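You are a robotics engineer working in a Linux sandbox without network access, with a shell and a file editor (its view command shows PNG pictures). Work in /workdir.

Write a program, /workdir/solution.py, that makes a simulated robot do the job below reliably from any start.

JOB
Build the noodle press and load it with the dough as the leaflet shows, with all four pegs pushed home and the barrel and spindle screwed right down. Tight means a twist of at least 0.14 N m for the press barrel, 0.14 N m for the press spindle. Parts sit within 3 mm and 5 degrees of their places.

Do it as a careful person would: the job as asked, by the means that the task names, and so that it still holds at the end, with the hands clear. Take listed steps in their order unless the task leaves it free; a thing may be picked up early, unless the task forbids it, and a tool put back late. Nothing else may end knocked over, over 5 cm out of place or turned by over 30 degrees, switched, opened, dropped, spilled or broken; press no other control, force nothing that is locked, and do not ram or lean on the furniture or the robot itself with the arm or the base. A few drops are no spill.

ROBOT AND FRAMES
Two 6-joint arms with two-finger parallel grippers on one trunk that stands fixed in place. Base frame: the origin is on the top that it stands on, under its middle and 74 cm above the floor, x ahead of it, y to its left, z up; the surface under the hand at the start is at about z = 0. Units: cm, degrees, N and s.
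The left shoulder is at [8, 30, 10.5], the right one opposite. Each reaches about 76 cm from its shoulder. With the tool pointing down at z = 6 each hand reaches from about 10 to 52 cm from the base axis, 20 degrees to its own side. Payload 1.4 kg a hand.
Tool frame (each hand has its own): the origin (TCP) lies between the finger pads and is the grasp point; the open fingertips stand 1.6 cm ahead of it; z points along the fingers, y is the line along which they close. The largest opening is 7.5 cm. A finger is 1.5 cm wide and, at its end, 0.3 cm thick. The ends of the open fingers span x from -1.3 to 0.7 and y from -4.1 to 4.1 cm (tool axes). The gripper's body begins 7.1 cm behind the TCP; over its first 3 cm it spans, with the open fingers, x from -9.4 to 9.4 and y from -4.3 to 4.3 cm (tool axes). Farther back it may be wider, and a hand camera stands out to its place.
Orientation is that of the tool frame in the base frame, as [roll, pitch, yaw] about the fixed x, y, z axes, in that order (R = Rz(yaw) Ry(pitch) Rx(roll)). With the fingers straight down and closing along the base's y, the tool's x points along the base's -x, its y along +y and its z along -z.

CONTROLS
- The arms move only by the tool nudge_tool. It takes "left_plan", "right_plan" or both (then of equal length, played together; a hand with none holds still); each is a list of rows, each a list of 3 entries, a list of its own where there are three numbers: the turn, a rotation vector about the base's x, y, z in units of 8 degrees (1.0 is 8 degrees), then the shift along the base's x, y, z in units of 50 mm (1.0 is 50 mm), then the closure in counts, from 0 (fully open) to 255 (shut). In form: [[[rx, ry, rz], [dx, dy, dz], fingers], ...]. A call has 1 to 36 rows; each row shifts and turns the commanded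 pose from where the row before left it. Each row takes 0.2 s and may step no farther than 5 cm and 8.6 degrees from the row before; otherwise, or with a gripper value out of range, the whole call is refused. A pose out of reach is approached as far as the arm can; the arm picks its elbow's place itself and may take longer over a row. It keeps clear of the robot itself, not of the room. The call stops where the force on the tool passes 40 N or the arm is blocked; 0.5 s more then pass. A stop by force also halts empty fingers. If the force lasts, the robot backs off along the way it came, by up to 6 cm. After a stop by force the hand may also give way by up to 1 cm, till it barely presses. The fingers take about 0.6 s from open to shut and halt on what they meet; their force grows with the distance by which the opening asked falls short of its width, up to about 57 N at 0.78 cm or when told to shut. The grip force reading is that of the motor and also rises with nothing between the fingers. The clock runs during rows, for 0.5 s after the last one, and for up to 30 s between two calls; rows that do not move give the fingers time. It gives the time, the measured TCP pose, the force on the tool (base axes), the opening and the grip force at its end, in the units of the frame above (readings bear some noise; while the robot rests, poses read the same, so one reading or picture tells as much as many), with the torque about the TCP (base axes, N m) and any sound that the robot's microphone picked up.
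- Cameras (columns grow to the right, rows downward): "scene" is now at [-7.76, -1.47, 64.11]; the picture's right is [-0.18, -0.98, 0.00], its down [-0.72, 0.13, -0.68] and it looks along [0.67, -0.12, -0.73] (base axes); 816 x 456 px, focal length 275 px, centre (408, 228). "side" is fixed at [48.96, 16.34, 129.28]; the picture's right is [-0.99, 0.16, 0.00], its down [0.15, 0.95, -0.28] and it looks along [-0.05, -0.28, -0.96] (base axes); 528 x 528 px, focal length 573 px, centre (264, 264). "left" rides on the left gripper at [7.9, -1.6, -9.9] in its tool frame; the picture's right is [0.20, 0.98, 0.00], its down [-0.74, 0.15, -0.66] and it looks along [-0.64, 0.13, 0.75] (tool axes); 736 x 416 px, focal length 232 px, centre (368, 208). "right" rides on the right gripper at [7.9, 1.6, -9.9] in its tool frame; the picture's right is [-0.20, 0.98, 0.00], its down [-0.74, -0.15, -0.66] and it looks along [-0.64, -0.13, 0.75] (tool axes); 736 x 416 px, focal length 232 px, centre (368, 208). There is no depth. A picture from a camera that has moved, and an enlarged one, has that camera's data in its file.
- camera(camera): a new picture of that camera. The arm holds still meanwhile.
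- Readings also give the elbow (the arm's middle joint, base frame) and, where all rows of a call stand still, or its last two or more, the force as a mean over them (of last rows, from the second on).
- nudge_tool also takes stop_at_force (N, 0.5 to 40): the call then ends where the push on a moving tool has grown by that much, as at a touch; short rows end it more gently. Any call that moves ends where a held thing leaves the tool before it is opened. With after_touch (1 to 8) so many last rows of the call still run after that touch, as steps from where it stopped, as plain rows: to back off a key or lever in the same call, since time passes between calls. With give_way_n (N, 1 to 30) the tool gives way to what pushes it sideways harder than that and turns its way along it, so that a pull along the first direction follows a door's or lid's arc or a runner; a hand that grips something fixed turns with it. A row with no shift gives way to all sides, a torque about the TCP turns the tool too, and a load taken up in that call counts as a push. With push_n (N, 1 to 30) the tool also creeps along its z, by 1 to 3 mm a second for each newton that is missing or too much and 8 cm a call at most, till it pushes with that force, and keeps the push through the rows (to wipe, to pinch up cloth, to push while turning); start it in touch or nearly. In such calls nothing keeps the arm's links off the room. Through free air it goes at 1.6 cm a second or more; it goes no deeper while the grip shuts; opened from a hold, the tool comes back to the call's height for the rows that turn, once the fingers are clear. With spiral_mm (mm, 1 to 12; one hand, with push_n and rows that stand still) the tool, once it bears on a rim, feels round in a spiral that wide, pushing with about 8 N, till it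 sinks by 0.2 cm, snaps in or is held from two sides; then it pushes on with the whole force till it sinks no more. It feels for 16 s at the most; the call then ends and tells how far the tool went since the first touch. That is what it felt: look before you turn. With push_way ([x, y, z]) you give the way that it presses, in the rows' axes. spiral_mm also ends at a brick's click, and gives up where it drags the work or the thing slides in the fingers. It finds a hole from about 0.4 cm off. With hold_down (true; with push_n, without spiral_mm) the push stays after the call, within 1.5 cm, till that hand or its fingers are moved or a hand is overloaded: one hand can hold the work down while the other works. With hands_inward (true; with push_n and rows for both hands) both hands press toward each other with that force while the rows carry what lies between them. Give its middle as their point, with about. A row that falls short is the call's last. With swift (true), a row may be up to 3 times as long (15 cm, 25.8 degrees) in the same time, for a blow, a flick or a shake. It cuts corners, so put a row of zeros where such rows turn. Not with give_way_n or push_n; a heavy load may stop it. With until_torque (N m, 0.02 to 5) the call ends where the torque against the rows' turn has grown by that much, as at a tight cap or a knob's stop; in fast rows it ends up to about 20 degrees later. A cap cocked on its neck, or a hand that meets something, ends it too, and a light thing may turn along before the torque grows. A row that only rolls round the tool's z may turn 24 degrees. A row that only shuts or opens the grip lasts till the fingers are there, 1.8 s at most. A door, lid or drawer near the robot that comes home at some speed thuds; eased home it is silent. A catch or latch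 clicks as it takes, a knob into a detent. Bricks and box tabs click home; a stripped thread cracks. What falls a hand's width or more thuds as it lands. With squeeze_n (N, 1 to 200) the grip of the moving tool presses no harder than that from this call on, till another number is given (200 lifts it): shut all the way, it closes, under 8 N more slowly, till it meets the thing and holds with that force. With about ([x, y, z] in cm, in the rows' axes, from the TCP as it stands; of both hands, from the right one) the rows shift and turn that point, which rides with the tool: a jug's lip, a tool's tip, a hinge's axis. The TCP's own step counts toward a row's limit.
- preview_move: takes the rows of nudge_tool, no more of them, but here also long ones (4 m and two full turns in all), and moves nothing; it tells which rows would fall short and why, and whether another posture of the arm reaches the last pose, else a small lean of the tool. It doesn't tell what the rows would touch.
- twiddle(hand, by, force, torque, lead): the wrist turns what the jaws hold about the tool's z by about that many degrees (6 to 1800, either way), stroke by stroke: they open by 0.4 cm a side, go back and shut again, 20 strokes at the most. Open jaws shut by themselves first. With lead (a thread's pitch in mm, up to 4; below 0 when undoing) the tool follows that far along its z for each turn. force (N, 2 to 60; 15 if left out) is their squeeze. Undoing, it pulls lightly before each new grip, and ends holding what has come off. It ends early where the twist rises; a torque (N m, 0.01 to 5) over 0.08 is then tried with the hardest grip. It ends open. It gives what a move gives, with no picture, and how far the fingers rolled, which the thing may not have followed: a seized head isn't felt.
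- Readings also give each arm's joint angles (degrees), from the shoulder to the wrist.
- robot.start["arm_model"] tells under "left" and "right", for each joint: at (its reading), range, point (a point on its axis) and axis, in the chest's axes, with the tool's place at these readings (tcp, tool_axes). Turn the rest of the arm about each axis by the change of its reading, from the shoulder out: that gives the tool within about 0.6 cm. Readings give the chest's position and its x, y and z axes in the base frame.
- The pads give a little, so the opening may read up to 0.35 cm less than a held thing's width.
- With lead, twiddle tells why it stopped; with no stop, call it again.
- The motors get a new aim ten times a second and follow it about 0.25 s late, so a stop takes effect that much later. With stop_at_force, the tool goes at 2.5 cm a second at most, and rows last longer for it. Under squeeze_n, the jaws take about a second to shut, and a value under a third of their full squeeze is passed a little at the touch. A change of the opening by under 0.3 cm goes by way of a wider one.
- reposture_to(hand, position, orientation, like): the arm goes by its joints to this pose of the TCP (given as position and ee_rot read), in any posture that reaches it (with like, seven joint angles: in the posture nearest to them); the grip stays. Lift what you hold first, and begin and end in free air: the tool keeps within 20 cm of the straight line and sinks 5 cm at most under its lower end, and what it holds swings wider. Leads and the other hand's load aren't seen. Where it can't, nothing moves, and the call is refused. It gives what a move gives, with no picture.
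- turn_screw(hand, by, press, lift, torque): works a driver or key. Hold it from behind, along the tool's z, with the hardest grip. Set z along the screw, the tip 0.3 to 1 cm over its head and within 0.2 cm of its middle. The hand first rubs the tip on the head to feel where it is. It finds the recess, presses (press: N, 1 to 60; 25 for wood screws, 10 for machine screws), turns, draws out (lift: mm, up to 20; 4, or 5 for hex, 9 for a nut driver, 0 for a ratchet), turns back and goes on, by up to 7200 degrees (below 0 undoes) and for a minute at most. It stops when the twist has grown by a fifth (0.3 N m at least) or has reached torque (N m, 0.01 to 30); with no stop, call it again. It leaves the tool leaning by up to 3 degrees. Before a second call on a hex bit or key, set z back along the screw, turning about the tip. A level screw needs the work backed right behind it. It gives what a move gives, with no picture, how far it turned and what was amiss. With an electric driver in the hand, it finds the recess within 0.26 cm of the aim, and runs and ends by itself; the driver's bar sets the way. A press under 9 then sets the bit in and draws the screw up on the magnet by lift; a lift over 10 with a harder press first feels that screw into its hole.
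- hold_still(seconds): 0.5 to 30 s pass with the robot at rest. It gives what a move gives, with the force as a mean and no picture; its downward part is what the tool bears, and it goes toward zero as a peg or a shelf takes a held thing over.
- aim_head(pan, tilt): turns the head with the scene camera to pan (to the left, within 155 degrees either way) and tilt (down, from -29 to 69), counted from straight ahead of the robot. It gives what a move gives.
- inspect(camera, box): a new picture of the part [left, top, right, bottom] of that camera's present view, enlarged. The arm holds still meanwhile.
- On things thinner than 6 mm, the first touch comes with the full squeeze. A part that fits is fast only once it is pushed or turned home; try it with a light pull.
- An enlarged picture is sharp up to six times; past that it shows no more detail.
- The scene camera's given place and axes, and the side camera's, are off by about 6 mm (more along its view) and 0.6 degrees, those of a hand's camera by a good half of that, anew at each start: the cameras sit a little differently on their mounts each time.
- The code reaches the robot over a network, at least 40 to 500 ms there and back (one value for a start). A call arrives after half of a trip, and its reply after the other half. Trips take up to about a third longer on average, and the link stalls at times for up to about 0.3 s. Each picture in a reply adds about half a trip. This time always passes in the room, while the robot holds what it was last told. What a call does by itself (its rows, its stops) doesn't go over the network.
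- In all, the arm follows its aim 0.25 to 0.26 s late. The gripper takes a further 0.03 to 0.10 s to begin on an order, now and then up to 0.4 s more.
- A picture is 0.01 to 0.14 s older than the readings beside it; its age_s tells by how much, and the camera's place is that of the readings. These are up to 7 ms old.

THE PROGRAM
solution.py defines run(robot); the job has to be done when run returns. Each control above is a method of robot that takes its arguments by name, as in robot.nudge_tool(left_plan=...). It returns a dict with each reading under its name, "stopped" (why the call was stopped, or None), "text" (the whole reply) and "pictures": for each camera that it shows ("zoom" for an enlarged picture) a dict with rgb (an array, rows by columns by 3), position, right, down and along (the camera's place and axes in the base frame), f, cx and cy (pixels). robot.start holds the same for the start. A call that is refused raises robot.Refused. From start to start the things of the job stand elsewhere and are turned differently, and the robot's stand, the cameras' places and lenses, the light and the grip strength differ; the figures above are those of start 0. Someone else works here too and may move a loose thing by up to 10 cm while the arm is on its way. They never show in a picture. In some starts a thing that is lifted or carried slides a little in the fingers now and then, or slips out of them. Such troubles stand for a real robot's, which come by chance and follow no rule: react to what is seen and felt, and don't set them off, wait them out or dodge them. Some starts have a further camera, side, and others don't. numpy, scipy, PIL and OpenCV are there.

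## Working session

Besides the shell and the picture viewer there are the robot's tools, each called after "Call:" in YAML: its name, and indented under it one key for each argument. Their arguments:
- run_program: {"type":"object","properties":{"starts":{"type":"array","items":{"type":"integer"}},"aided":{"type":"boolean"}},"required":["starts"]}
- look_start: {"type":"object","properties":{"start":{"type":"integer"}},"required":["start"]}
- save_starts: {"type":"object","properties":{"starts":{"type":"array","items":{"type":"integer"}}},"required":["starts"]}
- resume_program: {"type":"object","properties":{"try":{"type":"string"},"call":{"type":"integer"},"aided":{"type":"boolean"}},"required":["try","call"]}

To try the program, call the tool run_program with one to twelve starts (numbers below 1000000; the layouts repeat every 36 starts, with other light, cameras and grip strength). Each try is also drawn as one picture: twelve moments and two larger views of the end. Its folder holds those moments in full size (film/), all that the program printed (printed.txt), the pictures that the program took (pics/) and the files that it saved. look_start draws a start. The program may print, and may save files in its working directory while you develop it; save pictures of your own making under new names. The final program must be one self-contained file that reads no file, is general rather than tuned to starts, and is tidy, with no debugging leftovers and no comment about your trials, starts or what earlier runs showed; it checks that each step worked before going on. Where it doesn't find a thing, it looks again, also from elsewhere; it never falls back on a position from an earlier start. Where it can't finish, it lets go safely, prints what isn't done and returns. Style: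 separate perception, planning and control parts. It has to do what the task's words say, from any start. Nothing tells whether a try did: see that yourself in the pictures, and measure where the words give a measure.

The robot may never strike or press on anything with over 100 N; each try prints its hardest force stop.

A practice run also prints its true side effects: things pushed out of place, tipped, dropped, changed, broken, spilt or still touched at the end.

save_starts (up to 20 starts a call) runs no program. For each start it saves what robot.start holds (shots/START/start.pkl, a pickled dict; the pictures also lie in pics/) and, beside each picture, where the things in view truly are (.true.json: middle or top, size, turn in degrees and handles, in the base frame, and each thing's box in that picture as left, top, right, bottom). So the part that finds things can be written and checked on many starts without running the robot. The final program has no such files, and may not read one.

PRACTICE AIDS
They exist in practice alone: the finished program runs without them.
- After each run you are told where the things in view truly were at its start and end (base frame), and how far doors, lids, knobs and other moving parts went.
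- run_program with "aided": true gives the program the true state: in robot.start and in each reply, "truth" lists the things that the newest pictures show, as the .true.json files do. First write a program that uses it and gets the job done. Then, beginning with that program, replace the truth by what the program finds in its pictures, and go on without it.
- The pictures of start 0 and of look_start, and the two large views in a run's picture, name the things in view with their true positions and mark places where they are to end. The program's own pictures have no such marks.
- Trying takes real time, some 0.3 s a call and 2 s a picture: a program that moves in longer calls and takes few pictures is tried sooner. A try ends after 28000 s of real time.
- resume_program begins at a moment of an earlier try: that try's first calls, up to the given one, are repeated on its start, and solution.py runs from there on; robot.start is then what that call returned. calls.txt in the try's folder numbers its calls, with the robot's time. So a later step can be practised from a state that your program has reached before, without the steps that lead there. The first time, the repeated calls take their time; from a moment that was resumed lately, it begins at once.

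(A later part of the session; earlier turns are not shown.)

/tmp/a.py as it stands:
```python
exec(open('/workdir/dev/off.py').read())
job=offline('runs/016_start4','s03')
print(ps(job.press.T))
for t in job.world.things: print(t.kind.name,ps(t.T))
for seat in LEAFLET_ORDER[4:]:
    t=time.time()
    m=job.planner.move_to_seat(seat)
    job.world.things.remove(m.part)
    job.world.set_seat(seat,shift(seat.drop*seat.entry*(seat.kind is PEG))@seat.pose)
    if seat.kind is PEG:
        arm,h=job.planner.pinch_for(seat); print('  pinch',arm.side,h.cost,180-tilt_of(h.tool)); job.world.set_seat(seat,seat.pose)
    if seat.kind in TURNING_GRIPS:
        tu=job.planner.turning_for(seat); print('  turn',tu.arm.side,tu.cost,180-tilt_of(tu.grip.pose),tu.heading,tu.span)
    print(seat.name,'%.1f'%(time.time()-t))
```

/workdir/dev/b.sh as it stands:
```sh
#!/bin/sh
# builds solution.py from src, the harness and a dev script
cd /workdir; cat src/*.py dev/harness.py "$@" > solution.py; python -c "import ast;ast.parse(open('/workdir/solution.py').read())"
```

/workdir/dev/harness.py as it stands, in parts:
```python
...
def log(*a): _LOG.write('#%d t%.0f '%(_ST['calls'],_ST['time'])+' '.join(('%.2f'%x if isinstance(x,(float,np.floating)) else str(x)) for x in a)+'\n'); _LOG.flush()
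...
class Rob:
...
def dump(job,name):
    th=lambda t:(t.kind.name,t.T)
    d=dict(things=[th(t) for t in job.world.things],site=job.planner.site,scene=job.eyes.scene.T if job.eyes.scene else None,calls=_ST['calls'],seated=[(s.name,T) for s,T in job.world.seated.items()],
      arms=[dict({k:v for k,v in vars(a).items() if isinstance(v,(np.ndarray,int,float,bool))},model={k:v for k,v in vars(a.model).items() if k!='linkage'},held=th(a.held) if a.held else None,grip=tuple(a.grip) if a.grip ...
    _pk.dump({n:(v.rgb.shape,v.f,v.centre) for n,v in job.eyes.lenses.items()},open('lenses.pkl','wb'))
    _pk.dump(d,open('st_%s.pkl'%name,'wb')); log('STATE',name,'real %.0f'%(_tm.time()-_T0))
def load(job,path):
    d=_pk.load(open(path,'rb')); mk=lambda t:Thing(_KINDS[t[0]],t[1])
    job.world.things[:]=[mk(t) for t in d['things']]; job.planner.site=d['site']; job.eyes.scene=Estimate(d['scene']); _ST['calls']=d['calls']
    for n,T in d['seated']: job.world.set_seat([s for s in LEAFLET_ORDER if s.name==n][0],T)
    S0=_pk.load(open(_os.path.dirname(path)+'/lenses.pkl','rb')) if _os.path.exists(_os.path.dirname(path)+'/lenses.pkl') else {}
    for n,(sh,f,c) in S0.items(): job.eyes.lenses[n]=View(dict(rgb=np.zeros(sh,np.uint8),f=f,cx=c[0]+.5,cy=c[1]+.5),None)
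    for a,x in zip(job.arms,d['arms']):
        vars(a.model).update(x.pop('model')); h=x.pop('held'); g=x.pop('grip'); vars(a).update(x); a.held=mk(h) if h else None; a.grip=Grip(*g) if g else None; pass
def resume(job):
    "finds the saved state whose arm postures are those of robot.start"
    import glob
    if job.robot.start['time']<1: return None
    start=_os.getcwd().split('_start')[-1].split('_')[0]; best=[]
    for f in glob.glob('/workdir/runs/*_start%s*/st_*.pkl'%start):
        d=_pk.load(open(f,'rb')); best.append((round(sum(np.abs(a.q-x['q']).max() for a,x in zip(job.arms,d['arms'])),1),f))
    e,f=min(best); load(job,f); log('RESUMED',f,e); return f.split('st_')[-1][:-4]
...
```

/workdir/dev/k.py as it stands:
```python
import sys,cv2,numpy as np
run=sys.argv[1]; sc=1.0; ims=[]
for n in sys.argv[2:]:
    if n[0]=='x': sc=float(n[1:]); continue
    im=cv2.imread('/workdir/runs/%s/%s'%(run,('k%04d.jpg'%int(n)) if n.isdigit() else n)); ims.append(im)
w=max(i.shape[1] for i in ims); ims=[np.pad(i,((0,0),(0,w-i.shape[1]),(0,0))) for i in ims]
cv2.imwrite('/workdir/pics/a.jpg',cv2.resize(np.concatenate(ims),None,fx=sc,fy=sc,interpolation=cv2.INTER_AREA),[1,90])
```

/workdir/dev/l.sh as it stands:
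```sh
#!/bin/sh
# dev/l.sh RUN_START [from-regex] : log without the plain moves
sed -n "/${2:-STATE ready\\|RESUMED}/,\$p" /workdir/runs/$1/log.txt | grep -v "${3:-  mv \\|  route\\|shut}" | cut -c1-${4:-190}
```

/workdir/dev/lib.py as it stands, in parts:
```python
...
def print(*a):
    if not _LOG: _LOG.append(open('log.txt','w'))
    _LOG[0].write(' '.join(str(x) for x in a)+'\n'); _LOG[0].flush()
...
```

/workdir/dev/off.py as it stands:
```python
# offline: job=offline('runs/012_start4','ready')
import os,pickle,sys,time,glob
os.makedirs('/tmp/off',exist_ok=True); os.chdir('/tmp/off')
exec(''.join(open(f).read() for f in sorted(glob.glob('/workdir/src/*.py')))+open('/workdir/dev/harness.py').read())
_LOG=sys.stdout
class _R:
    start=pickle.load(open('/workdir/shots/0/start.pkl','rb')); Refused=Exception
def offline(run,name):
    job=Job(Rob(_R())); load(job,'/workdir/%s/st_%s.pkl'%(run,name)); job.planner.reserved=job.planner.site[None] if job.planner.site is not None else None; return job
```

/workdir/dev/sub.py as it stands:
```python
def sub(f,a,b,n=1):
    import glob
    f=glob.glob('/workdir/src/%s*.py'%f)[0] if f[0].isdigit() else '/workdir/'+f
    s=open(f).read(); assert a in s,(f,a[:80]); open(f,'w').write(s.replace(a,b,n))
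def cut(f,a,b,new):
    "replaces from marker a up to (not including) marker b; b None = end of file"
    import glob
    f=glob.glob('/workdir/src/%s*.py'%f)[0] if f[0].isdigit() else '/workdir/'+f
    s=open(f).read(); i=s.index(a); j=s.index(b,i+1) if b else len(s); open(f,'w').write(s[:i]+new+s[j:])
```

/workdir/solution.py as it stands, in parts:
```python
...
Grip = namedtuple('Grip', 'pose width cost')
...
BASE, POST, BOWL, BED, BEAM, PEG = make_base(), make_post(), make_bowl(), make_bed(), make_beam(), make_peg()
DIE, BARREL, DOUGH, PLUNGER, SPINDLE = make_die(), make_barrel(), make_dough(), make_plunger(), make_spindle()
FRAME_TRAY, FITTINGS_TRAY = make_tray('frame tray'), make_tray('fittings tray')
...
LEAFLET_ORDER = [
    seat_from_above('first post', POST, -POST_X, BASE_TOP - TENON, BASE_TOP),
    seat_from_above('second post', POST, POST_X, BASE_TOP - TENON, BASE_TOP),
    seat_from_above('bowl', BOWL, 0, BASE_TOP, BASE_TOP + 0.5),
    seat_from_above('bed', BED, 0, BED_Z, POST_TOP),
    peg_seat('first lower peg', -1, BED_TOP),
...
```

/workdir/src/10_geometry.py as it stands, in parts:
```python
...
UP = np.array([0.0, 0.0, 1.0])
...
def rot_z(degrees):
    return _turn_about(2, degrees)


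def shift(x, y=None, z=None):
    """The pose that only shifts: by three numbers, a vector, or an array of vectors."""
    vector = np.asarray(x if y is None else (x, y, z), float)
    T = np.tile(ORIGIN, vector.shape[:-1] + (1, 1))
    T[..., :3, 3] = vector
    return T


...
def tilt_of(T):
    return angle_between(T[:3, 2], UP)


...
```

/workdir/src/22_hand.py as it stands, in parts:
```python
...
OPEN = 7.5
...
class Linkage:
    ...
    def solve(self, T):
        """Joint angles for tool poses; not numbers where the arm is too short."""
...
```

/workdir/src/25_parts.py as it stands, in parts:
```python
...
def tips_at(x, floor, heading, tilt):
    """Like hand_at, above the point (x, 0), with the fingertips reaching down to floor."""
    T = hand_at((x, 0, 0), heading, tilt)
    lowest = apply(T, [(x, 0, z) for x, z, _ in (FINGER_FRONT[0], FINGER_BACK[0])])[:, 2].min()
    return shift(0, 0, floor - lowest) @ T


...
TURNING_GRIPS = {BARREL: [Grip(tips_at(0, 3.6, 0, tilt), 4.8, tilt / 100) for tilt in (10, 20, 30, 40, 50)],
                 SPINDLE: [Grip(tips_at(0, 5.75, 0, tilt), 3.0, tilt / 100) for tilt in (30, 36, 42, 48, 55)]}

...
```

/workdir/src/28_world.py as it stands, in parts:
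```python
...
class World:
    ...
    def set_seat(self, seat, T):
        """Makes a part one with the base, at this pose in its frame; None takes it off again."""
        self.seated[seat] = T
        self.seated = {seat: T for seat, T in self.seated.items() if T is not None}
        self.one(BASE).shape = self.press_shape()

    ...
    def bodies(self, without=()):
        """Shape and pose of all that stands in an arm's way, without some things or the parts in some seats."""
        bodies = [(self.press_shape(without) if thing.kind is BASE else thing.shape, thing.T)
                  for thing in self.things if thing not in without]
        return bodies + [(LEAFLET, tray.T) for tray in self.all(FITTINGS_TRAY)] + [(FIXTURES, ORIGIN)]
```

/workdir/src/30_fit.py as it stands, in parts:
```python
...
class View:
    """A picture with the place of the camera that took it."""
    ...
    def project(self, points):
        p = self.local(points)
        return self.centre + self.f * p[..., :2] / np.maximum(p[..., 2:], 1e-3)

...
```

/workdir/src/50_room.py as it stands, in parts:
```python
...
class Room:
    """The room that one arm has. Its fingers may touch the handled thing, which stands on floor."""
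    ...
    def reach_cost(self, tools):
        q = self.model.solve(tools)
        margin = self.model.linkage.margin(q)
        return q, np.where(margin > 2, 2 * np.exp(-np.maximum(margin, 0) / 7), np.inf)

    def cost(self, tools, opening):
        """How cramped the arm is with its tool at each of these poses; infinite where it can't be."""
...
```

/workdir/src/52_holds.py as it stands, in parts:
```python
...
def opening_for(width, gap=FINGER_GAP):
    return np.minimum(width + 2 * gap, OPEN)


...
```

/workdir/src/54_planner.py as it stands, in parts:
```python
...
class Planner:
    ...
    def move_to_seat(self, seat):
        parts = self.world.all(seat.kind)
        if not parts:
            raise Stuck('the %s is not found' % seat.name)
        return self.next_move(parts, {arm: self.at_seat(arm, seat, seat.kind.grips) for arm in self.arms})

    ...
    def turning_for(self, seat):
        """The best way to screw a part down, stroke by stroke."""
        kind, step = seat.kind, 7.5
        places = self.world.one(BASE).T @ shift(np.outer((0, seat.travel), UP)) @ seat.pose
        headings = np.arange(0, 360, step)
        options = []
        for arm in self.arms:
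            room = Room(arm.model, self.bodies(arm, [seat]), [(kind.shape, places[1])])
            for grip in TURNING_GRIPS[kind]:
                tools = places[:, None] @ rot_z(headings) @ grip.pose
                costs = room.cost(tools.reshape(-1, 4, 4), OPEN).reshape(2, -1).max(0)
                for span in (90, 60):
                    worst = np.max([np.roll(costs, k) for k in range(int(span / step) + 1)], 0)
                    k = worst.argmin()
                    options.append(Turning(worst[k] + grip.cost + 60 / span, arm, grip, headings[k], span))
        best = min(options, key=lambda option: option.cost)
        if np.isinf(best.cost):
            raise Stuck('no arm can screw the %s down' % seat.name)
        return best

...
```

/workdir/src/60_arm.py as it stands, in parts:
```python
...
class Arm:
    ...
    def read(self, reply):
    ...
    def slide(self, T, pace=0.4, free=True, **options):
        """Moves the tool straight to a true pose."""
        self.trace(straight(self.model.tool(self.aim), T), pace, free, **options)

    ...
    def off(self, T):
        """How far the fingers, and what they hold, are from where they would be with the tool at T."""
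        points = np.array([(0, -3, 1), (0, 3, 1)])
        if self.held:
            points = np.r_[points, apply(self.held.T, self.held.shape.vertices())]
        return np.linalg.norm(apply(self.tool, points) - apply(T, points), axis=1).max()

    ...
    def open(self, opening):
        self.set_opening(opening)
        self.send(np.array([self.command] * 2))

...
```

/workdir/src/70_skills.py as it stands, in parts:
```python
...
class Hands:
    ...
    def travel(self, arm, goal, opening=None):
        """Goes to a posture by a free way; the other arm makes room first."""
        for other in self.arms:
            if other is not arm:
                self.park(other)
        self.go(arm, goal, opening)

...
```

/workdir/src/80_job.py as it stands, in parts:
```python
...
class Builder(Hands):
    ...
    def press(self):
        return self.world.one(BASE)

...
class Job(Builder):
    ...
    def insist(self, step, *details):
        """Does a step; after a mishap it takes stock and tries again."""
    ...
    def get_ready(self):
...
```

```bash
cd /workdir; export OMP_NUM_THREADS=1; cat > /tmp/e.py <<'E'
exec(open('/workdir/dev/sub.py').read())
sub('54',"room.cost(tools.reshape(-1, 4, 4), OPEN)","room.cost(tools.reshape(-1, 4, 4), opening_for(grip.width, 0.6))")
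sub('25',"Grip(tips_at(0, 5.75, 0, tilt), 3.0, tilt / 100)","Grip(tips_at(0, 5.75, 0, tilt), 6.0, tilt / 100)")
E
python /tmp/e.py; python /tmp/a.py | tail -22
```

```text
frame tray (38.14 43.82 0.01 y-91.1 t0.2)
fittings tray (33.04 -23.17 0.05 y-90.0 t0.4)
beam (25.77 44.68 0.43 y81.3 t0.3)
plunger (42.32 -41.28 -0.00 y-39.0 t0.0)
peg (5.75 -16.82 -0.01 y-92.3 t0.0)
peg (24.33 -17.59 0.49 y31.7 t0.0)
peg (26.32 -23.32 0.49 y88.0 t0.0)
peg (25.86 -30.51 0.49 y-64.8 t0.0)
barrel (31.41 -23.21 0.49 y-30.1 t0.1)
dough (30.22 -44.12 -0.08 y-48.8 t0.2)
die (9.21 -8.34 -0.06 y-25.0 t0.0)
spindle (42.65 -27.90 0.45 y147.0 t0.3)
base (37.93 4.74 0.20 y95.6 t0.2)
#404 t0  PLAN right peg (25.86 -30.51 0.49 y-64.8 t0.0) cost 3.6 grip 5 tool tilt 47 head -65 put None cpu 0.1
  pinch right 0.15587375139784826 74.90744320719791
first lower peg 0.2
#404 t0  PLAN left peg (5.75 -16.82 -0.01 y-92.3 t0.0) cost 2.3 grip 5 tool tilt 47 head -92 put None cpu 0.1
  pinch left 0.22271492978034538 74.90744320719791
second lower peg 0.1
#404 t0  PLAN left die (9.21 -8.34 -0.06 y-25.0 t0.0) cost 0.8 grip 2 tool tilt 30 head -130 put None cpu 0.1
die 0.1
#404 t0  PLAN left barrel (31.41 -23.21 0.49 y-30.1 t0.1) cost 0.3 grip 2 tool tilt 35 head -75 put None cpu 0.1Traceback (most recent call last):
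  File "/tmp/a.py", line 13, in <module>
    tu=job.planner.turning_for(seat); print('  turn',tu.arm.side,tu.cost,180-tilt_of(tu.grip.pose),tu.heading,tu.span)
  File "<string>", line 2076, in turning_for
Stuck: no arm can screw the barrel down
```

```bash
cd /workdir; export OMP_NUM_THREADS=1; cat > /tmp/b.py <<'E'
exec(open('/workdir/dev/off.py').read())
job=offline('runs/016_start4','s03')
W=job.world
W.things[:]=[t for t in W.things if t.kind in (BASE,FRAME_TRAY,FITTINGS_TRAY)]
for seat in LEAFLET_ORDER[4:]:
    W.set_seat(seat,seat.pose)
    if seat.kind in TURNING_GRIPS:
        kind=seat.kind
        places = job.press.T @ shift(np.outer((0, 1.0 if kind is BARREL else 2.5), UP)) @ seat.pose
        H=np.arange(-180,1,10.)
        print(kind.name,H)
        for arm in job.arms:
            room = Room(arm.model, job.planner.bodies(arm, [seat]), [(kind.shape, places[1])])
            for grip in TURNING_GRIPS[kind]:
                tools = places[:, None] @ rot_z(H) @ grip.pose
                c=room.cost(tools.reshape(-1, 4, 4), opening_for(grip.width, 0.6)).reshape(2,-1)
                r=room.reach_cost(tools.reshape(-1, 4, 4))[1].reshape(2,-1).max(0)
                print(arm.side[0],'%.0f'%(180-tilt_of(grip.pose)),' '.join('%4.1f'%x if np.isfinite(x) else ('  XX' if np.isfinite(y) else '  --') for x,y in zip(c.max(0),r)))
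E
python /tmp/b.py
```

```text
barrel [-180. -170. -160. -150. -140. -130. -120. -110. -100.  -90.  -80.  -70.  -60.  -50.  -40.  -30.  -20.  -10.    0.]
l 10   --   --   --   --   --   --   --   --   --   --   --   --   --   --   --   --   --   --   --
l 20   XX   XX   XX   XX   XX   XX  2.2  0.9  0.3  0.4  0.7  1.9   --   --   --   --   --   --   --
l 30   XX   XX  1.7  1.2   XX   XX   XX  0.8  0.1  0.1  0.2  1.3   --   --   --   --   --   --   --
l 40   XX   XX   XX   XX   XX   XX   XX  1.4  0.1  0.0  0.1  1.5   XX   --   --   --   --   --   --
l 50   XX   XX   XX   XX   XX   XX   XX  1.0  0.1  0.0  0.1  1.2   XX   --   --   --   --   --   --
r 10   --   --   --   --   --   --   --   --   --   --   --   --   --   --   --   --   --   --   --
r 20   --   --   --   --   --   --   --   --   --   --   --   --  3.5   XX   XX   --   --   --   --
r 30   --   --   --   --   --   --   --   --  1.3  0.3  0.2  0.9   XX   XX   XX  1.2  1.8   XX   XX
r 40   --   --   --   --   --   --   --  2.2  0.1  0.0  0.1  1.4   XX   XX   XX   XX   XX   XX   XX
r 50   --   --   --   --   --   --   --  1.2  0.1  0.0  0.1  1.1   XX   XX   XX   XX   XX   XX   XX
spindle [-180. -170. -160. -150. -140. -130. -120. -110. -100.  -90.  -80.  -70.  -60.  -50.  -40.  -30.  -20.  -10.    0.]
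l 30   --   --   --   --   --   --   --   --   --   --   --   --   --   --   --   --   --   --   --
l 36   --   --   --  0.9  0.7  0.6  0.8  1.5   --   --   --   --   --   --   --   --   --   --   --
l 42   --  0.9  0.3  0.2  0.1  0.1  0.1  0.2  0.6   --   --   --   --   --   --   --   --   --   --
l 48  0.9  0.2  0.1  0.0  0.0  0.0  0.0  0.1  0.1  0.5   --   --   --   --   --   --   --   --   --
l 55  0.4  0.5  0.0  0.0  0.0  0.0  0.0  0.0  0.0  0.1  0.9   --   --   --   --   --   --   --   --
r 30   --   --   --   --   --   --   --   --   --   --   --   --   --   --   --   --   --   --   --
r 36   --   --   --   --   --   --   --   --   --   --   --   --   --   --   --   --   --   --   --
r 42   --   --   --   --   --   --   --   --   --   --   --   --   --   --   --   --   --   --   --
r 48   --   --   --   --   --   --   --   --   --   --  1.1  0.1  0.1  0.0  0.0  0.1  0.2   --   --
r 55   --   --   --   --   --   --   --   --   --  0.2  0.0  0.0  0.0  0.0  0.0  0.0  0.0  0.5  1.1
```

```bash
cd /workdir; export OMP_NUM_THREADS=1; cat > dev/r1.py <<'E'
LAST=7; Job.TRIES=2
def run(robot):
    job=Job(Rob(robot))
    try:
        at=resume(job)
        if not at:
            job.get_ready(); dump(job,'ready'); at='ready'
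        if at=='ready':
            job.insist(job.place_base); dump(job,'base')
        job.planner.reserved=job.planner.site[None]
        for k,seat in enumerate(LEAFLET_ORDER[:LAST]):
            if seat not in job.world.seated:
                job.insist(job.fit_part,seat); dump(job,'s%02d'%k); at='s%02d'%k
            if at=='s%02d'%k:
                if seat.kind is PEG: log('HOME',job.insist(job.push_home,seat)); dump(job,'t%02d'%k)
    except Exception: log(_tb.format_exc()); print(_tb.format_exc()[-200:])
E
python - <<'E'
exec(open('/workdir/dev/sub.py').read())
sub('54',"for span in (90, 60):","for span in (90, 75, 60) if kind is SPINDLE else (60, 45):")
E
dev/b.sh dev/r1.py
```

```text
(no output)
```

Call:
resume_program:
  try: "016_start4"
  call: 404

```text
start 4: the program ran to its end; ended at 911 s after 65 calls; force stops 0; side effects: none; picture: runs/017_start4/film.png
truly, at the start (base frame, cm): press base middle [53.3, 17.3, 1.6], turned -162.0 degrees; press post middle [48.8, 48.6, 13.3], turned -92.0 degrees; press post middle [48.6, 39.6, 13.3], turned -92.0 degrees; steel bowl middle [24.0, 1.1, 2.2], turned -81.0 degrees; press bed middle [26.7, 20.9, 1.3], turned 180.0 degrees; noodle die middle [8.6, -7.6, 0.8], turned 124.0 degrees; rice dough middle [29.4, -43.2, 1.4], turned -40.0 degrees; press plunger middle [41.4, -40.4, 2.4], turned -23.0 degrees; press beam middle [25.3, 45.3, 1.5], turned 81.0 degrees; press peg middle [25.6, -22.6, 1.4], turned 88.0 degrees; press peg middle [25.1, -29.7, 1.4], turned -65.0 degrees; press peg middle [23.7, -16.9, 1.4], turned 31.0 degrees; press peg middle [5.2, -16.1, 0.9], turned -92.0 degrees; press barrel middle [30.7, -22.5, 3.6], turned -90.0 degrees; press spindle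 middle [41.7, -27.1, 4.4], turned -136.0 degrees; fittings tray middle [32.2, -22.5, 1.6], turned -90.0 degrees
truly, at the end (base frame, cm): press base middle [37.4, 5.3, 1.6], turned -85.0 degrees; press post middle [38.0, -2.7, 13.4], turned -86.0 degrees; press post middle [36.6, 13.3, 13.4], turned 95.0 degrees; steel bowl middle [37.3, 5.3, 5.0], turned -49.0 degrees; press bed middle [37.3, 5.3, 10.1], turned -85.0 degrees; noodle die middle [8.6, -7.6, 0.8], turned 124.0 degrees; rice dough middle [29.4, -43.2, 1.4], turned -40.0 degrees; press plunger middle [41.4, -40.4, 2.4], turned -23.0 degrees; press beam middle [25.3, 45.3, 1.5], turned 81.0 degrees; press peg middle [25.6, -22.6, 1.4], turned 88.0 degrees; press peg middle [38.1, -2.7, 11.5], turned 94.0 degrees; press peg middle [23.7, -16.9, 1.4], turned 31.0 degrees; press peg middle [5.2, -16.1, 0.9], turned -92.0 degrees; press barrel middle [30.7, -22.5, 3.6], turned -90.0 degrees; press spindle middle [41.7, -27.1, 4.4], turned -136.0 degrees; fittings tray middle [32.2, -22.5, 1.6], turned -90.0 degrees
fit_part,seat); dump(job,'s%02d'%k); at='s%02d'%k
    ~~~~~~~~~~^^^^^^^^^^^^^^^^^^^
  File "solution.py", line 2640, in insist
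    raise Stuck(str(trouble))
<run_path>.Stuck: the peg is not as it was
```

```bash
cd /workdir; dev/l.sh 017_start4 RESUMED xxx 200 | head -90
```

```text
#404 t793 RESUMED /workdir/runs/016_start4/st_s03.pkl 0.30
#404 t793  PLAN right peg (25.86 -30.51 0.49 y-64.8 t0.0) cost 3.6 grip 5 tool tilt 47 head -65 put None cpu 0.1
#404 t793    route 4 cpu 0.2
#405 t798    mv l free (28.79 42.77 34.63 y-152.3 t130.1) miss [-0.03 0.24 0.12 | 0.1 0.0 -0.3] F [0.5, 0.6, 1.4] M [-0.02, -0.01, -0.02] op 4.93 
#405 t798    route 3 cpu 0.1
#406 t801    mv r free (24.88 -28.42 6.85 y115.4 t133.2) miss [-0.01 0.02 0.03 | 0.0 0.3 -0.1] F [0.5, 0.0, -0.1] M [0.01, 0.0, -0.02] op 3.35 
#408 t801   LOOK k0408 right True q mera=0.78 sure=0.82 tool [0.12 0.01 -0.08 | 0.1 0.2 -0.1] peg[0.01 -0.02 -0.03 | 0.0 0.1 -0.2]  cpu 0.2
#409 t805    mv r free (24.86 -28.53 4.15 y115.3 t133.2) miss [-0.05 -0.07 0.05 | 0.0 0.3 -0.1] F [-0.9, 0.1, 0.2] M [-0.02, 0.04, 0.02] op 3.35 
#410 t807    mv r free (24.79 -28.52 2.39 y114.9 t132.8) miss [-0.12 -0.06 -0.05 | -0.2 -0.2 -0.1] F [-0.3, 0.2, 1.3] M [0.01, 0.03, 0.0] op 3.35 
#411 t808    shut right (200.0,) 1.51 50.30
#412 t810    mv r free (24.90 -28.53 4.77 y115.6 t132.9) miss [-0.01 -0.07 -0.03 | -0.2 0.1 0.3] F [-0.1, 0.0, -1.0] M [0.01, -0.01, 0.0] op 1.51 
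#412 t810    route 6 cpu 0.3
#414 t822    mv r free (39.29 -9.83 12.78 y-84.1 t132.9) miss [-0.00 -0.00 0.07 | 0.1 -0.3 -0.1] F [-0.3, 0.4, -0.8] M [0.02, -0.02, 0.01] op 1.51 
#416 t822   LOOK k0416 right True q held=0.88 mera=0.73 sure=0.66 tool [-0.03 -0.04 0.03 | -0.2 0.2 0.1] base[0.00 -0.29 0.00 | 0.1 -0.3 -0.6] held [-0.02 -0.01 -0.18 | 0.1 -0.3 -0.1] cpu 0.2
#417 t822   HEAD k0417 True 0.77 0.76 part [-0.01 -0.01 -0.02 | 0.1 -0.0 -0.1] cam [0.11 -0.28 -0.01 | 0.2 -0.0 -0.2]
#418 t825    mv r free (39.07 -9.22 12.61 y-84.4 t133.2) miss [-0.01 0.05 0.09 | 0.0 -0.2 0.3] F [3.1, 0.7, 0.9] M [0.04, 0.02, 0.02] op 1.51 
#419 t828    mv shake [0.05 -0.03 0.07 | 0.2 -0.3 0.1] off 0.11
#420 t830    mv r CONT (38.93 -7.77 12.61 y-85.5 t133.3) miss [-0.01 0.01 0.09 | -0.1 0.3 -0.2] F [-1.4, 0.3, 0.5] M [0.01, 0.06, -0.02] op 1.51 
#420 t830  PUSHED first lower peg True dist 2.14
#421 t831    mv r CONT (38.95 -7.77 12.60 y-85.5 t133.3) miss [0.01 0.01 0.08 | -0.1 0.2 -0.2] F [-1.2, -0.9, 0.7] M [0.0, 0.0, 0.02] op 1.51 
#422 t832    mv r CONT (38.95 -7.77 12.60 y-85.5 t133.3) miss [0.01 0.01 0.08 | -0.1 0.3 -0.2] F [-1.0, 0.5, -0.4] M [0.01, -0.02, 0.02] op 1.51 
#424 t836    mv r free (39.28 -11.07 15.42 y-85.0 t133.3) miss [0.02 -0.02 -0.16 | -0.1 0.2 0.2] F [0.3, 0.6, -0.6] M [-0.04, 0.0, -0.02] op 2.52 
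#426 t836   CHECK k0426 first lower peg q mera=0.74 sure=0.59 sure=0.86 [-0.17 -0.09 0.03 | -0.6 0.9 -1.0]
#426 t836 STATE s04 real 666
#426 t836    route 5 cpu 0.2
#427 t843    mv r free (33.54 -5.45 14.04 y-173.7 t104.8) miss [-0.01 -0.18 -0.11 | -0.3 -0.0 -0.1] F [-0.9, -1.0, -0.1] M [-0.03, 0.03, 0.02] op 7.49 
#429 t843   LOOK k0429 right True q mera=0.76 sure=0.80 tool [-0.04 0.11 0.09 | 0.2 0.1 0.2] base[-0.05 0.15 -0.07 | 0.2 0.2 -0.3]  cpu 0.1
#430 t846    mv r free (35.62 -5.02 13.37 y-173.7 t105.2) miss [-0.01 0.00 -0.12 | -0.5 0.2 0.2] F [-0.6, -0.3, -0.7] M [-0.01, -0.03, 0.03] op 7.49 
#431 t848    mv r free (37.76 -4.89 12.89 y-174.9 t104.9) miss [-0.04 -0.04 -0.01 | -0.1 -0.1 0.0] F [0.5, 0.8, -1.0] M [0.02, -0.05, -0.03] op 7.49 
#432 t849    mv r CONT (37.86 -4.19 12.97 y-176.9 t104.9) miss [0.11 0.05 0.06 | 0.3 -0.1 -0.2] F [0.4, 0.0, -0.1] M [-0.01, -0.03, 0.02] op 7.49 
#433 t856    shut right (25,) 3.10 23.20
#435 t858    mv r free (37.86 -4.78 12.89 y-175.2 t105.1) miss [0.06 0.06 -0.02 | -0.1 0.1 -0.1] F [-0.5, -0.8, -1.3] M [-0.01, -0.03, -0.05] op 7.49 
#436 t861    mv r free (33.44 -5.18 14.14 y-175.0 t104.8) miss [-0.03 0.03 0.07 | -0.1 -0.2 0.0] F [0.5, 0.9, 0.4] M [0.01, -0.03, 0.0] op 7.49 
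#438 t861   CHECK k0438 first lower peg q mera=0.76 sure=0.74 sure=0.90 [-0.06 -0.05 0.03 | 0.4 0.1 -0.6]
#438 t861 HOME 3.10
#438 t861 STATE t04 real 687
#438 t861  PLAN left peg (5.75 -16.82 -0.01 y-92.3 t0.0) cost 2.3 grip 5 tool tilt 47 head -92 put None cpu 0.1
#438 t861    route 3 cpu 0.1
#439 t867    mv r free (29.02 -43.60 34.46 y150.7 t129.8) miss [0.15 -0.10 -0.08 | -0.3 -0.3 0.4] F [0.4, -0.3, 0.0] M [0.0, 0.01, -0.02] op 7.49 
#439 t867    route 3 cpu 0.1
#440 t873    mv l free (6.70 -11.06 5.38 y88.7 t133.3) miss [0.73 0.18 0.48 | 0.3 -0.0 1.0] F [-0.3, 1.9, -1.3] M [-0.04, 0.0, 0.06] op 3.31 
#442 t873   LOOK k0442 left True q mera=0.76 sure=0.65 tool [-0.11 0.10 -0.02 | -0.0 0.3 -0.1] peg[-0.03 0.66 -0.12 | 0.0 -0.1 2.0]  cpu 0.2
#443 t876    mv l free (6.52 -10.95 5.34 y88.9 t133.3) miss [0.78 -0.35 0.56 | 0.2 0.3 -1.0] F [0.2, 0.1, 1.1] M [-0.01, 0.02, 0.0] op 3.31 
#445 t876   LOOK k0445 left True q mera=0.76 sure=0.66 tool [0.02 0.02 -0.01 | 0.0 -0.0 -0.0] peg[-0.05 -0.02 -0.04 | 0.0 -0.1 -0.2]  cpu 0.2
#446 t878    mv l free (6.54 -10.92 5.33 y88.8 t133.3) miss [0.84 -0.30 0.59 | 0.2 0.4 -0.9] F [0.1, 0.1, 0.2] M [0.03, -0.01, 0.01] op 3.31 
#448 t878   LOOK k0448 left True q mera=0.76 sure=0.67 tool [0.01 0.02 -0.02 | 0.0 -0.0 0.0] peg[0.01 -0.01 -0.02 | 0.0 -0.1 -0.2]  cpu 0.1
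#449 t880    mv l free (6.30 -10.45 4.70 y89.3 t134.1) miss [0.58 0.19 -0.02 | 0.9 0.9 -0.7] F [0.1, 0.0, 0.8] M [0.03, 0.01, -0.02] op 3.31 
#450 t881    mv l free (6.27 -10.44 4.71 y89.3 t134.1) miss [0.57 2.16 1.84 | 0.9 0.9 -0.7] F [-0.9, -0.8, 0.6] M [0.03, -0.01, 0.01] op 3.31 
#451 t882    mv shake [0.57 2.16 1.83 | 0.9 0.9 -0.7] off 2.94
#452 t883    mv shake [0.57 2.16 1.83 | 0.9 0.9 -0.7] off 2.94
#453 t884    mv l free (6.28 -10.45 4.71 y89.3 t134.1) miss [0.58 3.37 2.97 | 0.9 0.9 -0.7] F [0.5, 0.1, 1.0] M [-0.03, -0.01, 0.01] op 3.31 
#454 t886    mv l free (6.28 -10.45 4.71 y89.3 t134.1) miss [0.58 3.37 2.97 | 0.9 0.9 -0.7] F [0.1, 0.3, -0.2] M [-0.03, 0.0, -0.01] op 3.31 
#455 t887    shut left (200.0,) 0.00 36.30
#457 t891    mv l free (6.74 -6.09 7.30 y89.2 t135.9) miss [1.01 4.56 2.58 | 2.8 0.8 -0.7] F [-0.8, -0.8, 0.2] M [0.0, 0.0, 0.01] op 3.38 
#457 t891 MISHAP Mishap the fingers shut to 0.0 cm on the peg pick < make < take_for < fit_part < insist
#458 t894    mv l free (8.59 -1.06 13.16 y88.7 t139.0) miss [1.83 5.05 2.85 | 3.2 0.9 -1.3] F [0.1, -0.6, -0.4] M [0.04, -0.01, 0.01] op 3.38 
#458 t894    route 3 cpu 0.1
#459 t899    mv l free (31.01 48.65 37.09 y-152.8 t134.1) miss [2.19 6.12 2.58 | -2.2 3.3 -1.3] F [-0.3, -0.2, -0.6] M [0.02, -0.05, 0.03] op 3.38 
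#466 t899   REVIEW missing [] cpu 0.4
#466 t899   FOUND [] cpu 0.0
#466 t899  PLAN left peg (5.79 -16.86 -0.19 y-92.3 t0.3) cost 2.2 grip 5 tool tilt 47 head -92 put None cpu 0.1
#466 t899    route 3 cpu 0.1
#467 t910    mv l free (8.29 -5.12 6.83 y85.8 t137.9) miss [2.30 6.18 2.11 | 4.8 0.3 -2.1] F [-0.1, 0.1, 0.4] M [0.01, 0.02, -0.03] op 3.38 
#469 t910   LOOK k0469 left True q mera=0.76 sure=0.59 tool [-0.01 0.11 -0.07 | 0.0 0.0 -0.0] peg[-0.10 0.98 0.01 | -0.0 -0.0 -1.6]  cpu 0.2
#469 t910 MISHAP Mishap the peg is not as it was approach < pick < make < take_for < fit_part < insist
#469 t910 Traceback (most recent call last):
  File "solution.py", line 2774, in run
    job.insist(job.fit_part,seat); dump(job,'s%02d'%k); at='s%02d'%k
    ~~~~~~~~~~^^^^^^^^^^^^^^^^^^^
  File "solution.py", line 2640, in insist
    raise Stuck(str(trouble))
<run_path>.Stuck: the peg is not as it was
```

```bash
cd /workdir; ls runs/017_start4 runs/017_start4/film runs/017_start4/pics | tr '\n' ' '; python dev/k.py 017_start4 416 438 442 x0.9
```

```text
runs/017_start4: calls.txt film film.png k0408.jpg k0416.jpg k0417.jpg k0426.jpg k0429.jpg k0438.jpg k0442.jpg k0445.jpg k0448.jpg k0469.jpg lenses.pkl log.txt pics printed.txt solution.py st_s04.pkl st_t04.pkl v0466.jpg  runs/017_start4/film: 00_0s.png 01_36s.png 02_84s.png 03_116s.png 04_172s.png 05_219s.png 06_305s.png 07_384s.png 08_534s.png 09_662s.png 10_867s.png 11_911s.png  runs/017_start4/pics: 452_left.json 452_left.png 455_right.json 455_right.png 456_zoom.json 456_zoom.png 464_right.json 464_right.png 465_zoom.json 465_zoom.png 466_zoom.json 466_zoom.png 474_right.json 474_right.png 475_zoom.json 475_zoom.png 477_right.json 477_right.png 478_zoom.json 478_zoom.png 486_right.json 486_right.png 487_zoom.json 487_zoom.png 491_left.json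 491_left.png 492_zoom.json 492_zoom.png 494_left.json 494_left.png 495_zoom.json 495_zoom.png 497_left.json 497_left.png 498_zoom.json 498_zoom.png 510_scene.json 510_scene.png 511_zoom.json 511_zoom.png 512_zoom.json 512_zoom.png 513_zoom.json 513_zoom.png 514_zoom.json 514_zoom.png 515_zoom.json 515_zoom.png 516_zoom.json 516_zoom.png 518_left.json 518_left.png 519_zoom.json 519_zoom.png 
```

View /workdir/pics/a.jpg

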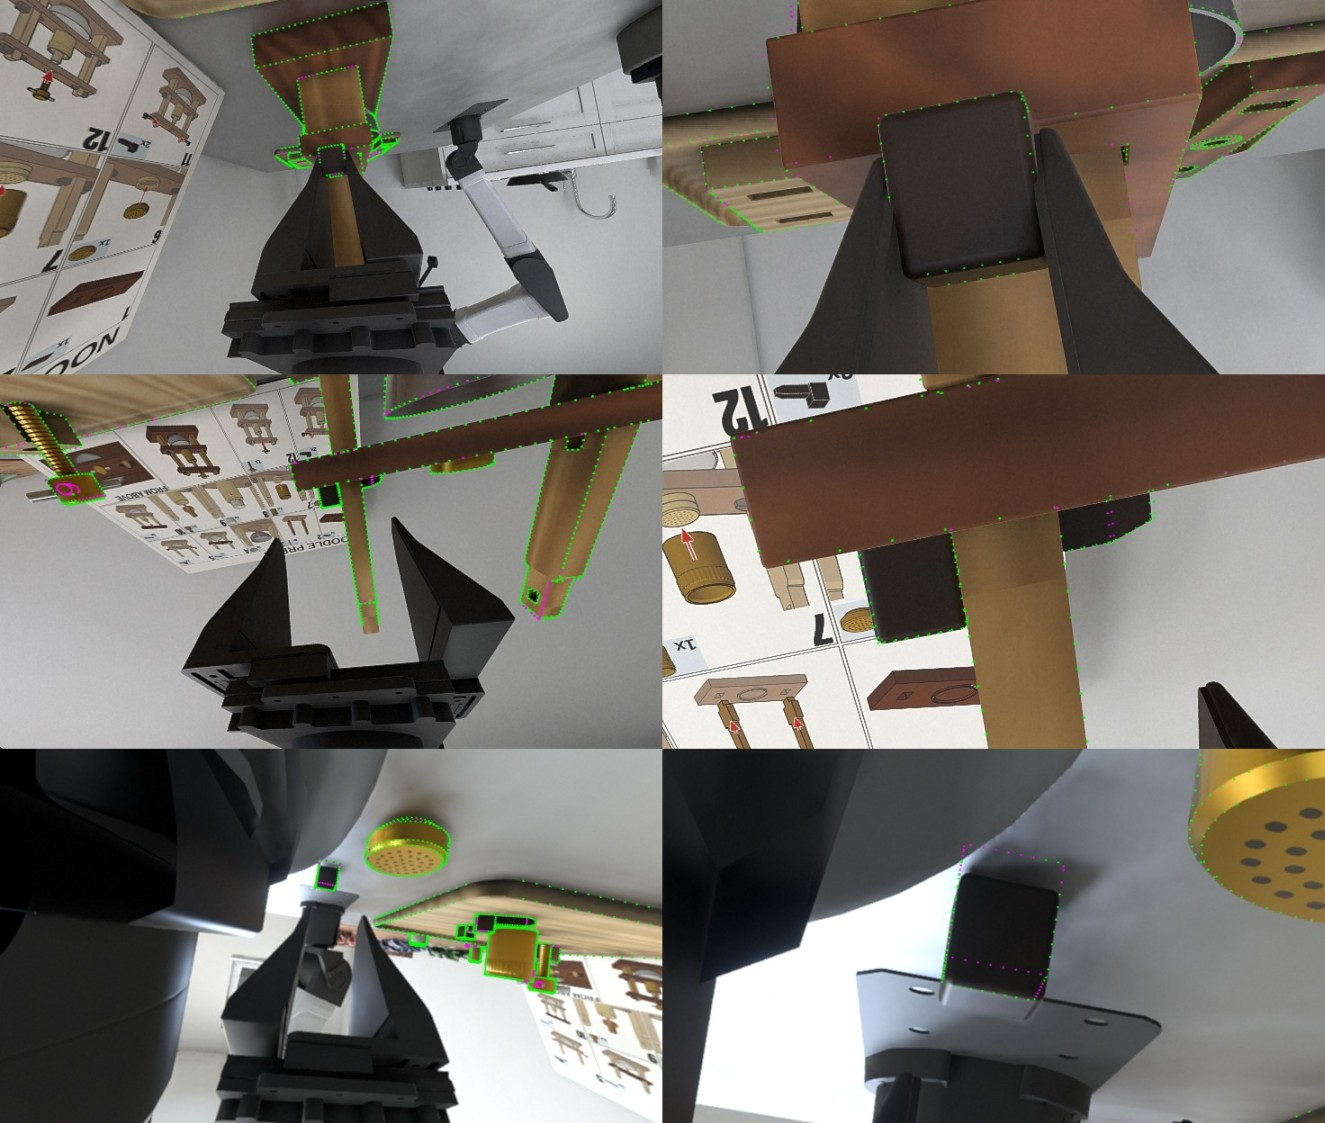

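View /workdir/runs/017_start4/film.png

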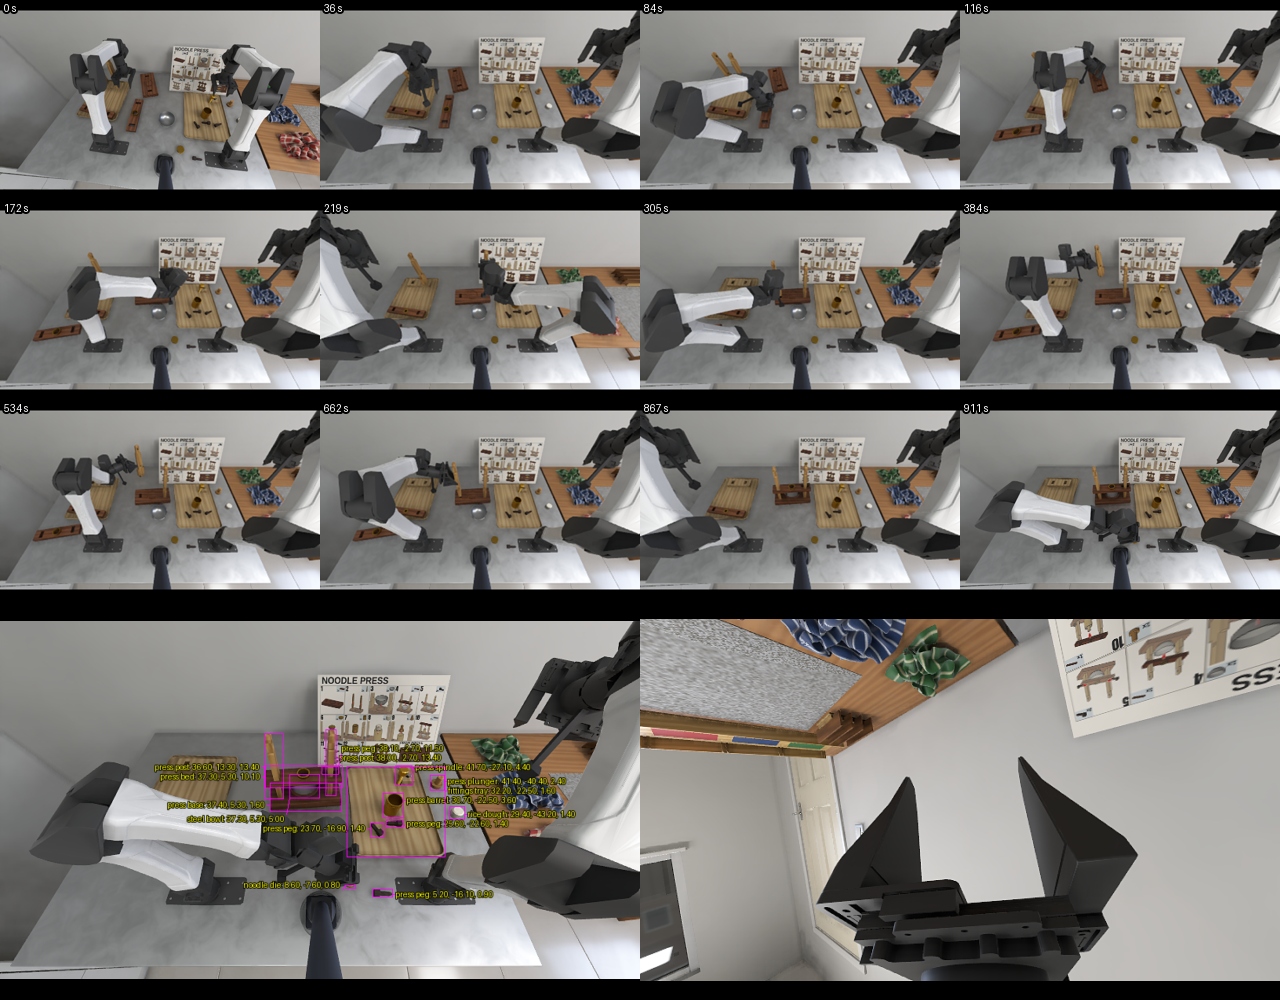

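```bash
cd /workdir; export OMP_NUM_THREADS=1; cat > /tmp/a.py <<'E'
exec(open('/workdir/dev/off.py').read())
import json
job=offline('runs/017_start4','t04')
j=json.load(open('/workdir/runs/017_start4/pics/510_scene.json')); print(j)
rgb=cv2.imread('/workdir/runs/017_start4/pics/510_scene.png')
v=View(dict(rgb=rgb,f=j['f'],cx=j['cx'],cy=j['cy']),job.eyes.scene)
im=cv2.resize(rgb,None,fx=4,fy=4,interpolation=cv2.INTER_CUBIC)
for x in range(-10,16,5):
  for y in range(-40,41,5):
    p=(v.project([x,y,0])+.5)*4; cv2.circle(im,(int(p[0]),int(p[1])),3,(0,0,255) if (x,y)!=(0,0) else (0,255,0),-1)
cv2.imwrite('/workdir/pics/a.jpg',im[1200:,900:2400])
E
python /tmp/a.py
```

```text
{'position': [-8.44, 0.0, 62.99], 'right': [0.0007, -1.0, 0.0], 'down': [-0.8183, -0.0005, -0.5748], 'along': [0.5748, 0.0004, -0.8183], 'f': 292.9, 'cx': 408.0, 'cy': 228.0, 'age_s': 0.043}
```

View /workdir/pics/a.jpg

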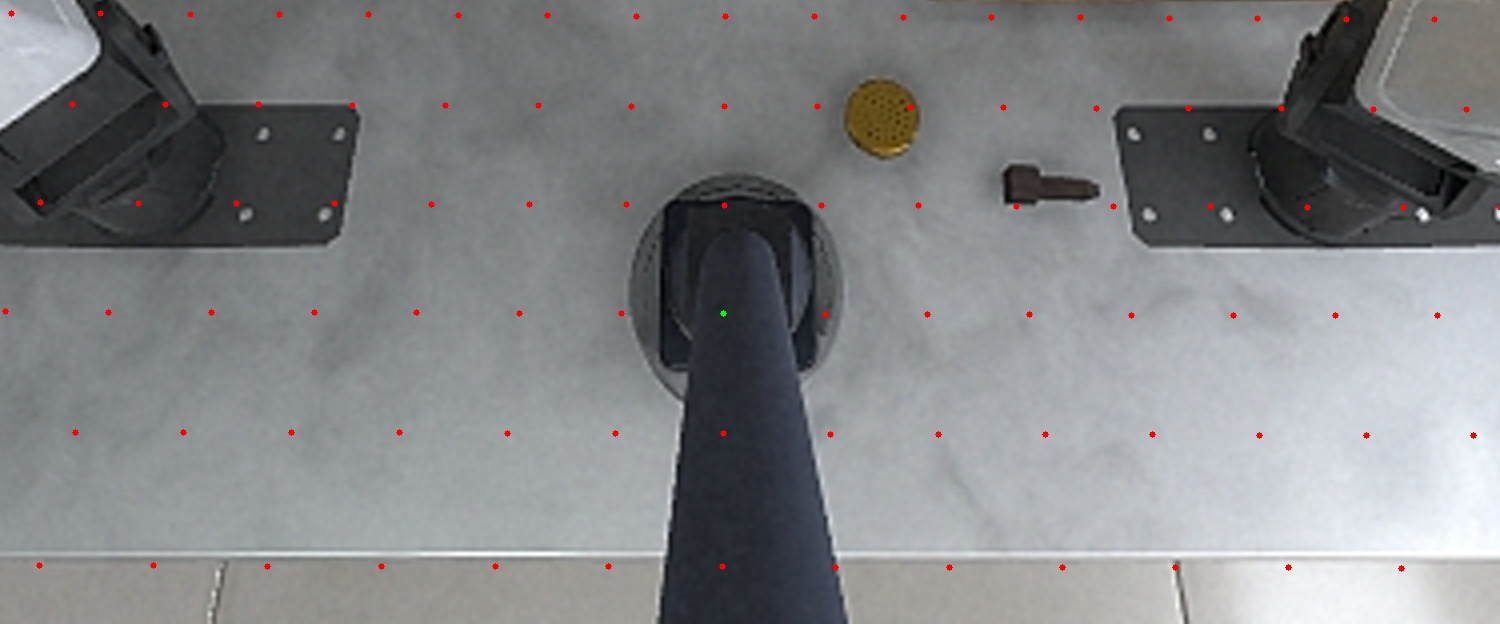

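```bash
cd /workdir; export OMP_NUM_THREADS=1; cat > dev/r2.py <<'E'
def run(robot):
    job=Job(Rob(robot)); resume(job); job.planner.reserved=job.planner.site[None]
    n=robot.nudge_tool
    class R:
        def __getattr__(s,k):
            def f(**a):
                o=getattr(robot,k)(**a); log(k,{x:y for x,y in o.items() if x in('stopped',)},o['text'][:900]); return o
            return f
    job.robot.r=R()
    m=job.planner.move_to_seat(LEAFLET_ORDER[5])
    job.travel(m.arm,m.arm.model.solve(m.take.back),3.3)
    m.arm.slide(m.take.tool)
E
dev/b.sh dev/r2.py
```

```text
(no output)
```

Call:
resume_program:
  try: "017_start4"
  call: 438

```text
start 4: the program ran to its end; ended at 874 s after 3 calls; force stops 0; side effects: none; picture: runs/018_start4/film.png
truly, at the start (base frame, cm): press base middle [53.3, 17.3, 1.6], turned -162.0 degrees; press post middle [48.8, 48.6, 13.3], turned -92.0 degrees; press post middle [48.6, 39.6, 13.3], turned -92.0 degrees; steel bowl middle [24.0, 1.1, 2.2], turned -81.0 degrees; press bed middle [26.7, 20.9, 1.3], turned 180.0 degrees; noodle die middle [8.6, -7.6, 0.8], turned 124.0 degrees; rice dough middle [29.4, -43.2, 1.4], turned -40.0 degrees; press plunger middle [41.4, -40.4, 2.4], turned -23.0 degrees; press beam middle [25.3, 45.3, 1.5], turned 81.0 degrees; press peg middle [25.6, -22.6, 1.4], turned 88.0 degrees; press peg middle [25.1, -29.7, 1.4], turned -65.0 degrees; press peg middle [23.7, -16.9, 1.4], turned 31.0 degrees; press peg middle [5.2, -16.1, 0.9], turned -92.0 degrees; press barrel middle [30.7, -22.5, 3.6], turned -90.0 degrees; press spindle middle [41.7, -27.1, 4.4], turned -136.0 degrees; fittings tray middle [32.2, -22.5, 1.6], turned -90.0 degrees
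truly, at the end (base frame, cm): press base middle [37.4, 5.3, 1.6], turned -85.0 degrees; press post middle [38.0, -2.7, 13.4], turned -86.0 degrees; press post middle [36.6, 13.3, 13.4], turned 95.0 degrees; steel bowl middle [37.3, 5.3, 5.0], turned -49.0 degrees; press bed middle [37.3, 5.3, 10.1], turned -85.0 degrees; noodle die middle [8.6, -7.6, 0.8], turned 124.0 degrees; rice dough middle [29.4, -43.2, 1.4], turned -40.0 degrees; press plunger middle [41.4, -40.4, 2.4], turned -23.0 degrees; press beam middle [25.3, 45.3, 1.5], turned 81.0 degrees; press peg middle [25.6, -22.6, 1.4], turned 88.0 degrees; press peg middle [38.1, -2.7, 11.5], turned 94.0 degrees; press peg middle [23.7, -16.9, 1.4], turned 31.0 degrees; press peg middle [5.2, -16.1, 0.9], turned -92.0 degrees; press barrel middle [30.7, -22.5, 3.6], turned -90.0 degrees; press spindle middle [41.7, -27.1, 4.4], turned -136.0 degrees; fittings tray middle [32.2, -22.5, 1.6], turned -90.0 degrees
```

```bash
cd /workdir; cut -c1-400 runs/018_start4/log.txt | grep -v "^left_\|^right_\|^chest\|^head"
```

```text
#438 t862 RESUMED /workdir/runs/017_start4/st_t04.pkl 0.30
#438 t862  PLAN left peg (5.75 -16.82 -0.01 y-92.3 t0.0) cost 2.3 grip 5 tool tilt 47 head -92 put None cpu 0.1
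#438 t862    route 3 cpu 0.1
#438 t862 nudge_tool {'stopped': None} time: 867.3
right joints allow a turn about the tool's z of: [120.0, -120.0]
#439 t867    mv r free (29.02 -43.58 34.40 y150.4 t130.0) miss [0.15 -0.08 -0.14 | -0.1 -0.2 0.3] F [-0.1, 0.0, -0.5] M [-0.03, -0.01, -0.04] op 7.49 
#439 t867    route 3 cpu 0.1
#439 t867 nudge_tool {'stopped': None} time: 873.2
left hand out of reach, approached as far as the arm can: row 25 (row 25: the arm would meet the robot's body; short by 0.9 cm and 1.0 degrees)
left joints allow a turn about the tool's z of: [50.0, 0.0]
#440 t873    mv l free (6.71 -11.08 5.44 y88.8 t133.5) miss [0.74 0.16 0.54 | 0.5 0.0 1.1] F [0.9, 0.1, 0.9] M [0.04, 0.01, 0.02] op 3.31 
#440 t873 nudge_tool {'stopped': None} time: 874.3
left hand out of reach, approached as far as the arm can: row 1 (row 1: the arm would meet the robot's body; short by 1.1 cm and 2.0 degrees)
left joints allow a turn about the tool's z of: [50.0, 0.0]
#441 t874    mv l free (6.70 -11.08 5.44 y88.8 t133.5) miss [0.86 3.45 3.61 | 0.5 0.0 1.1] F [-0.5, -0.2, 0.2] M [0.03, 0.01, 0.0] op 3.31 
```

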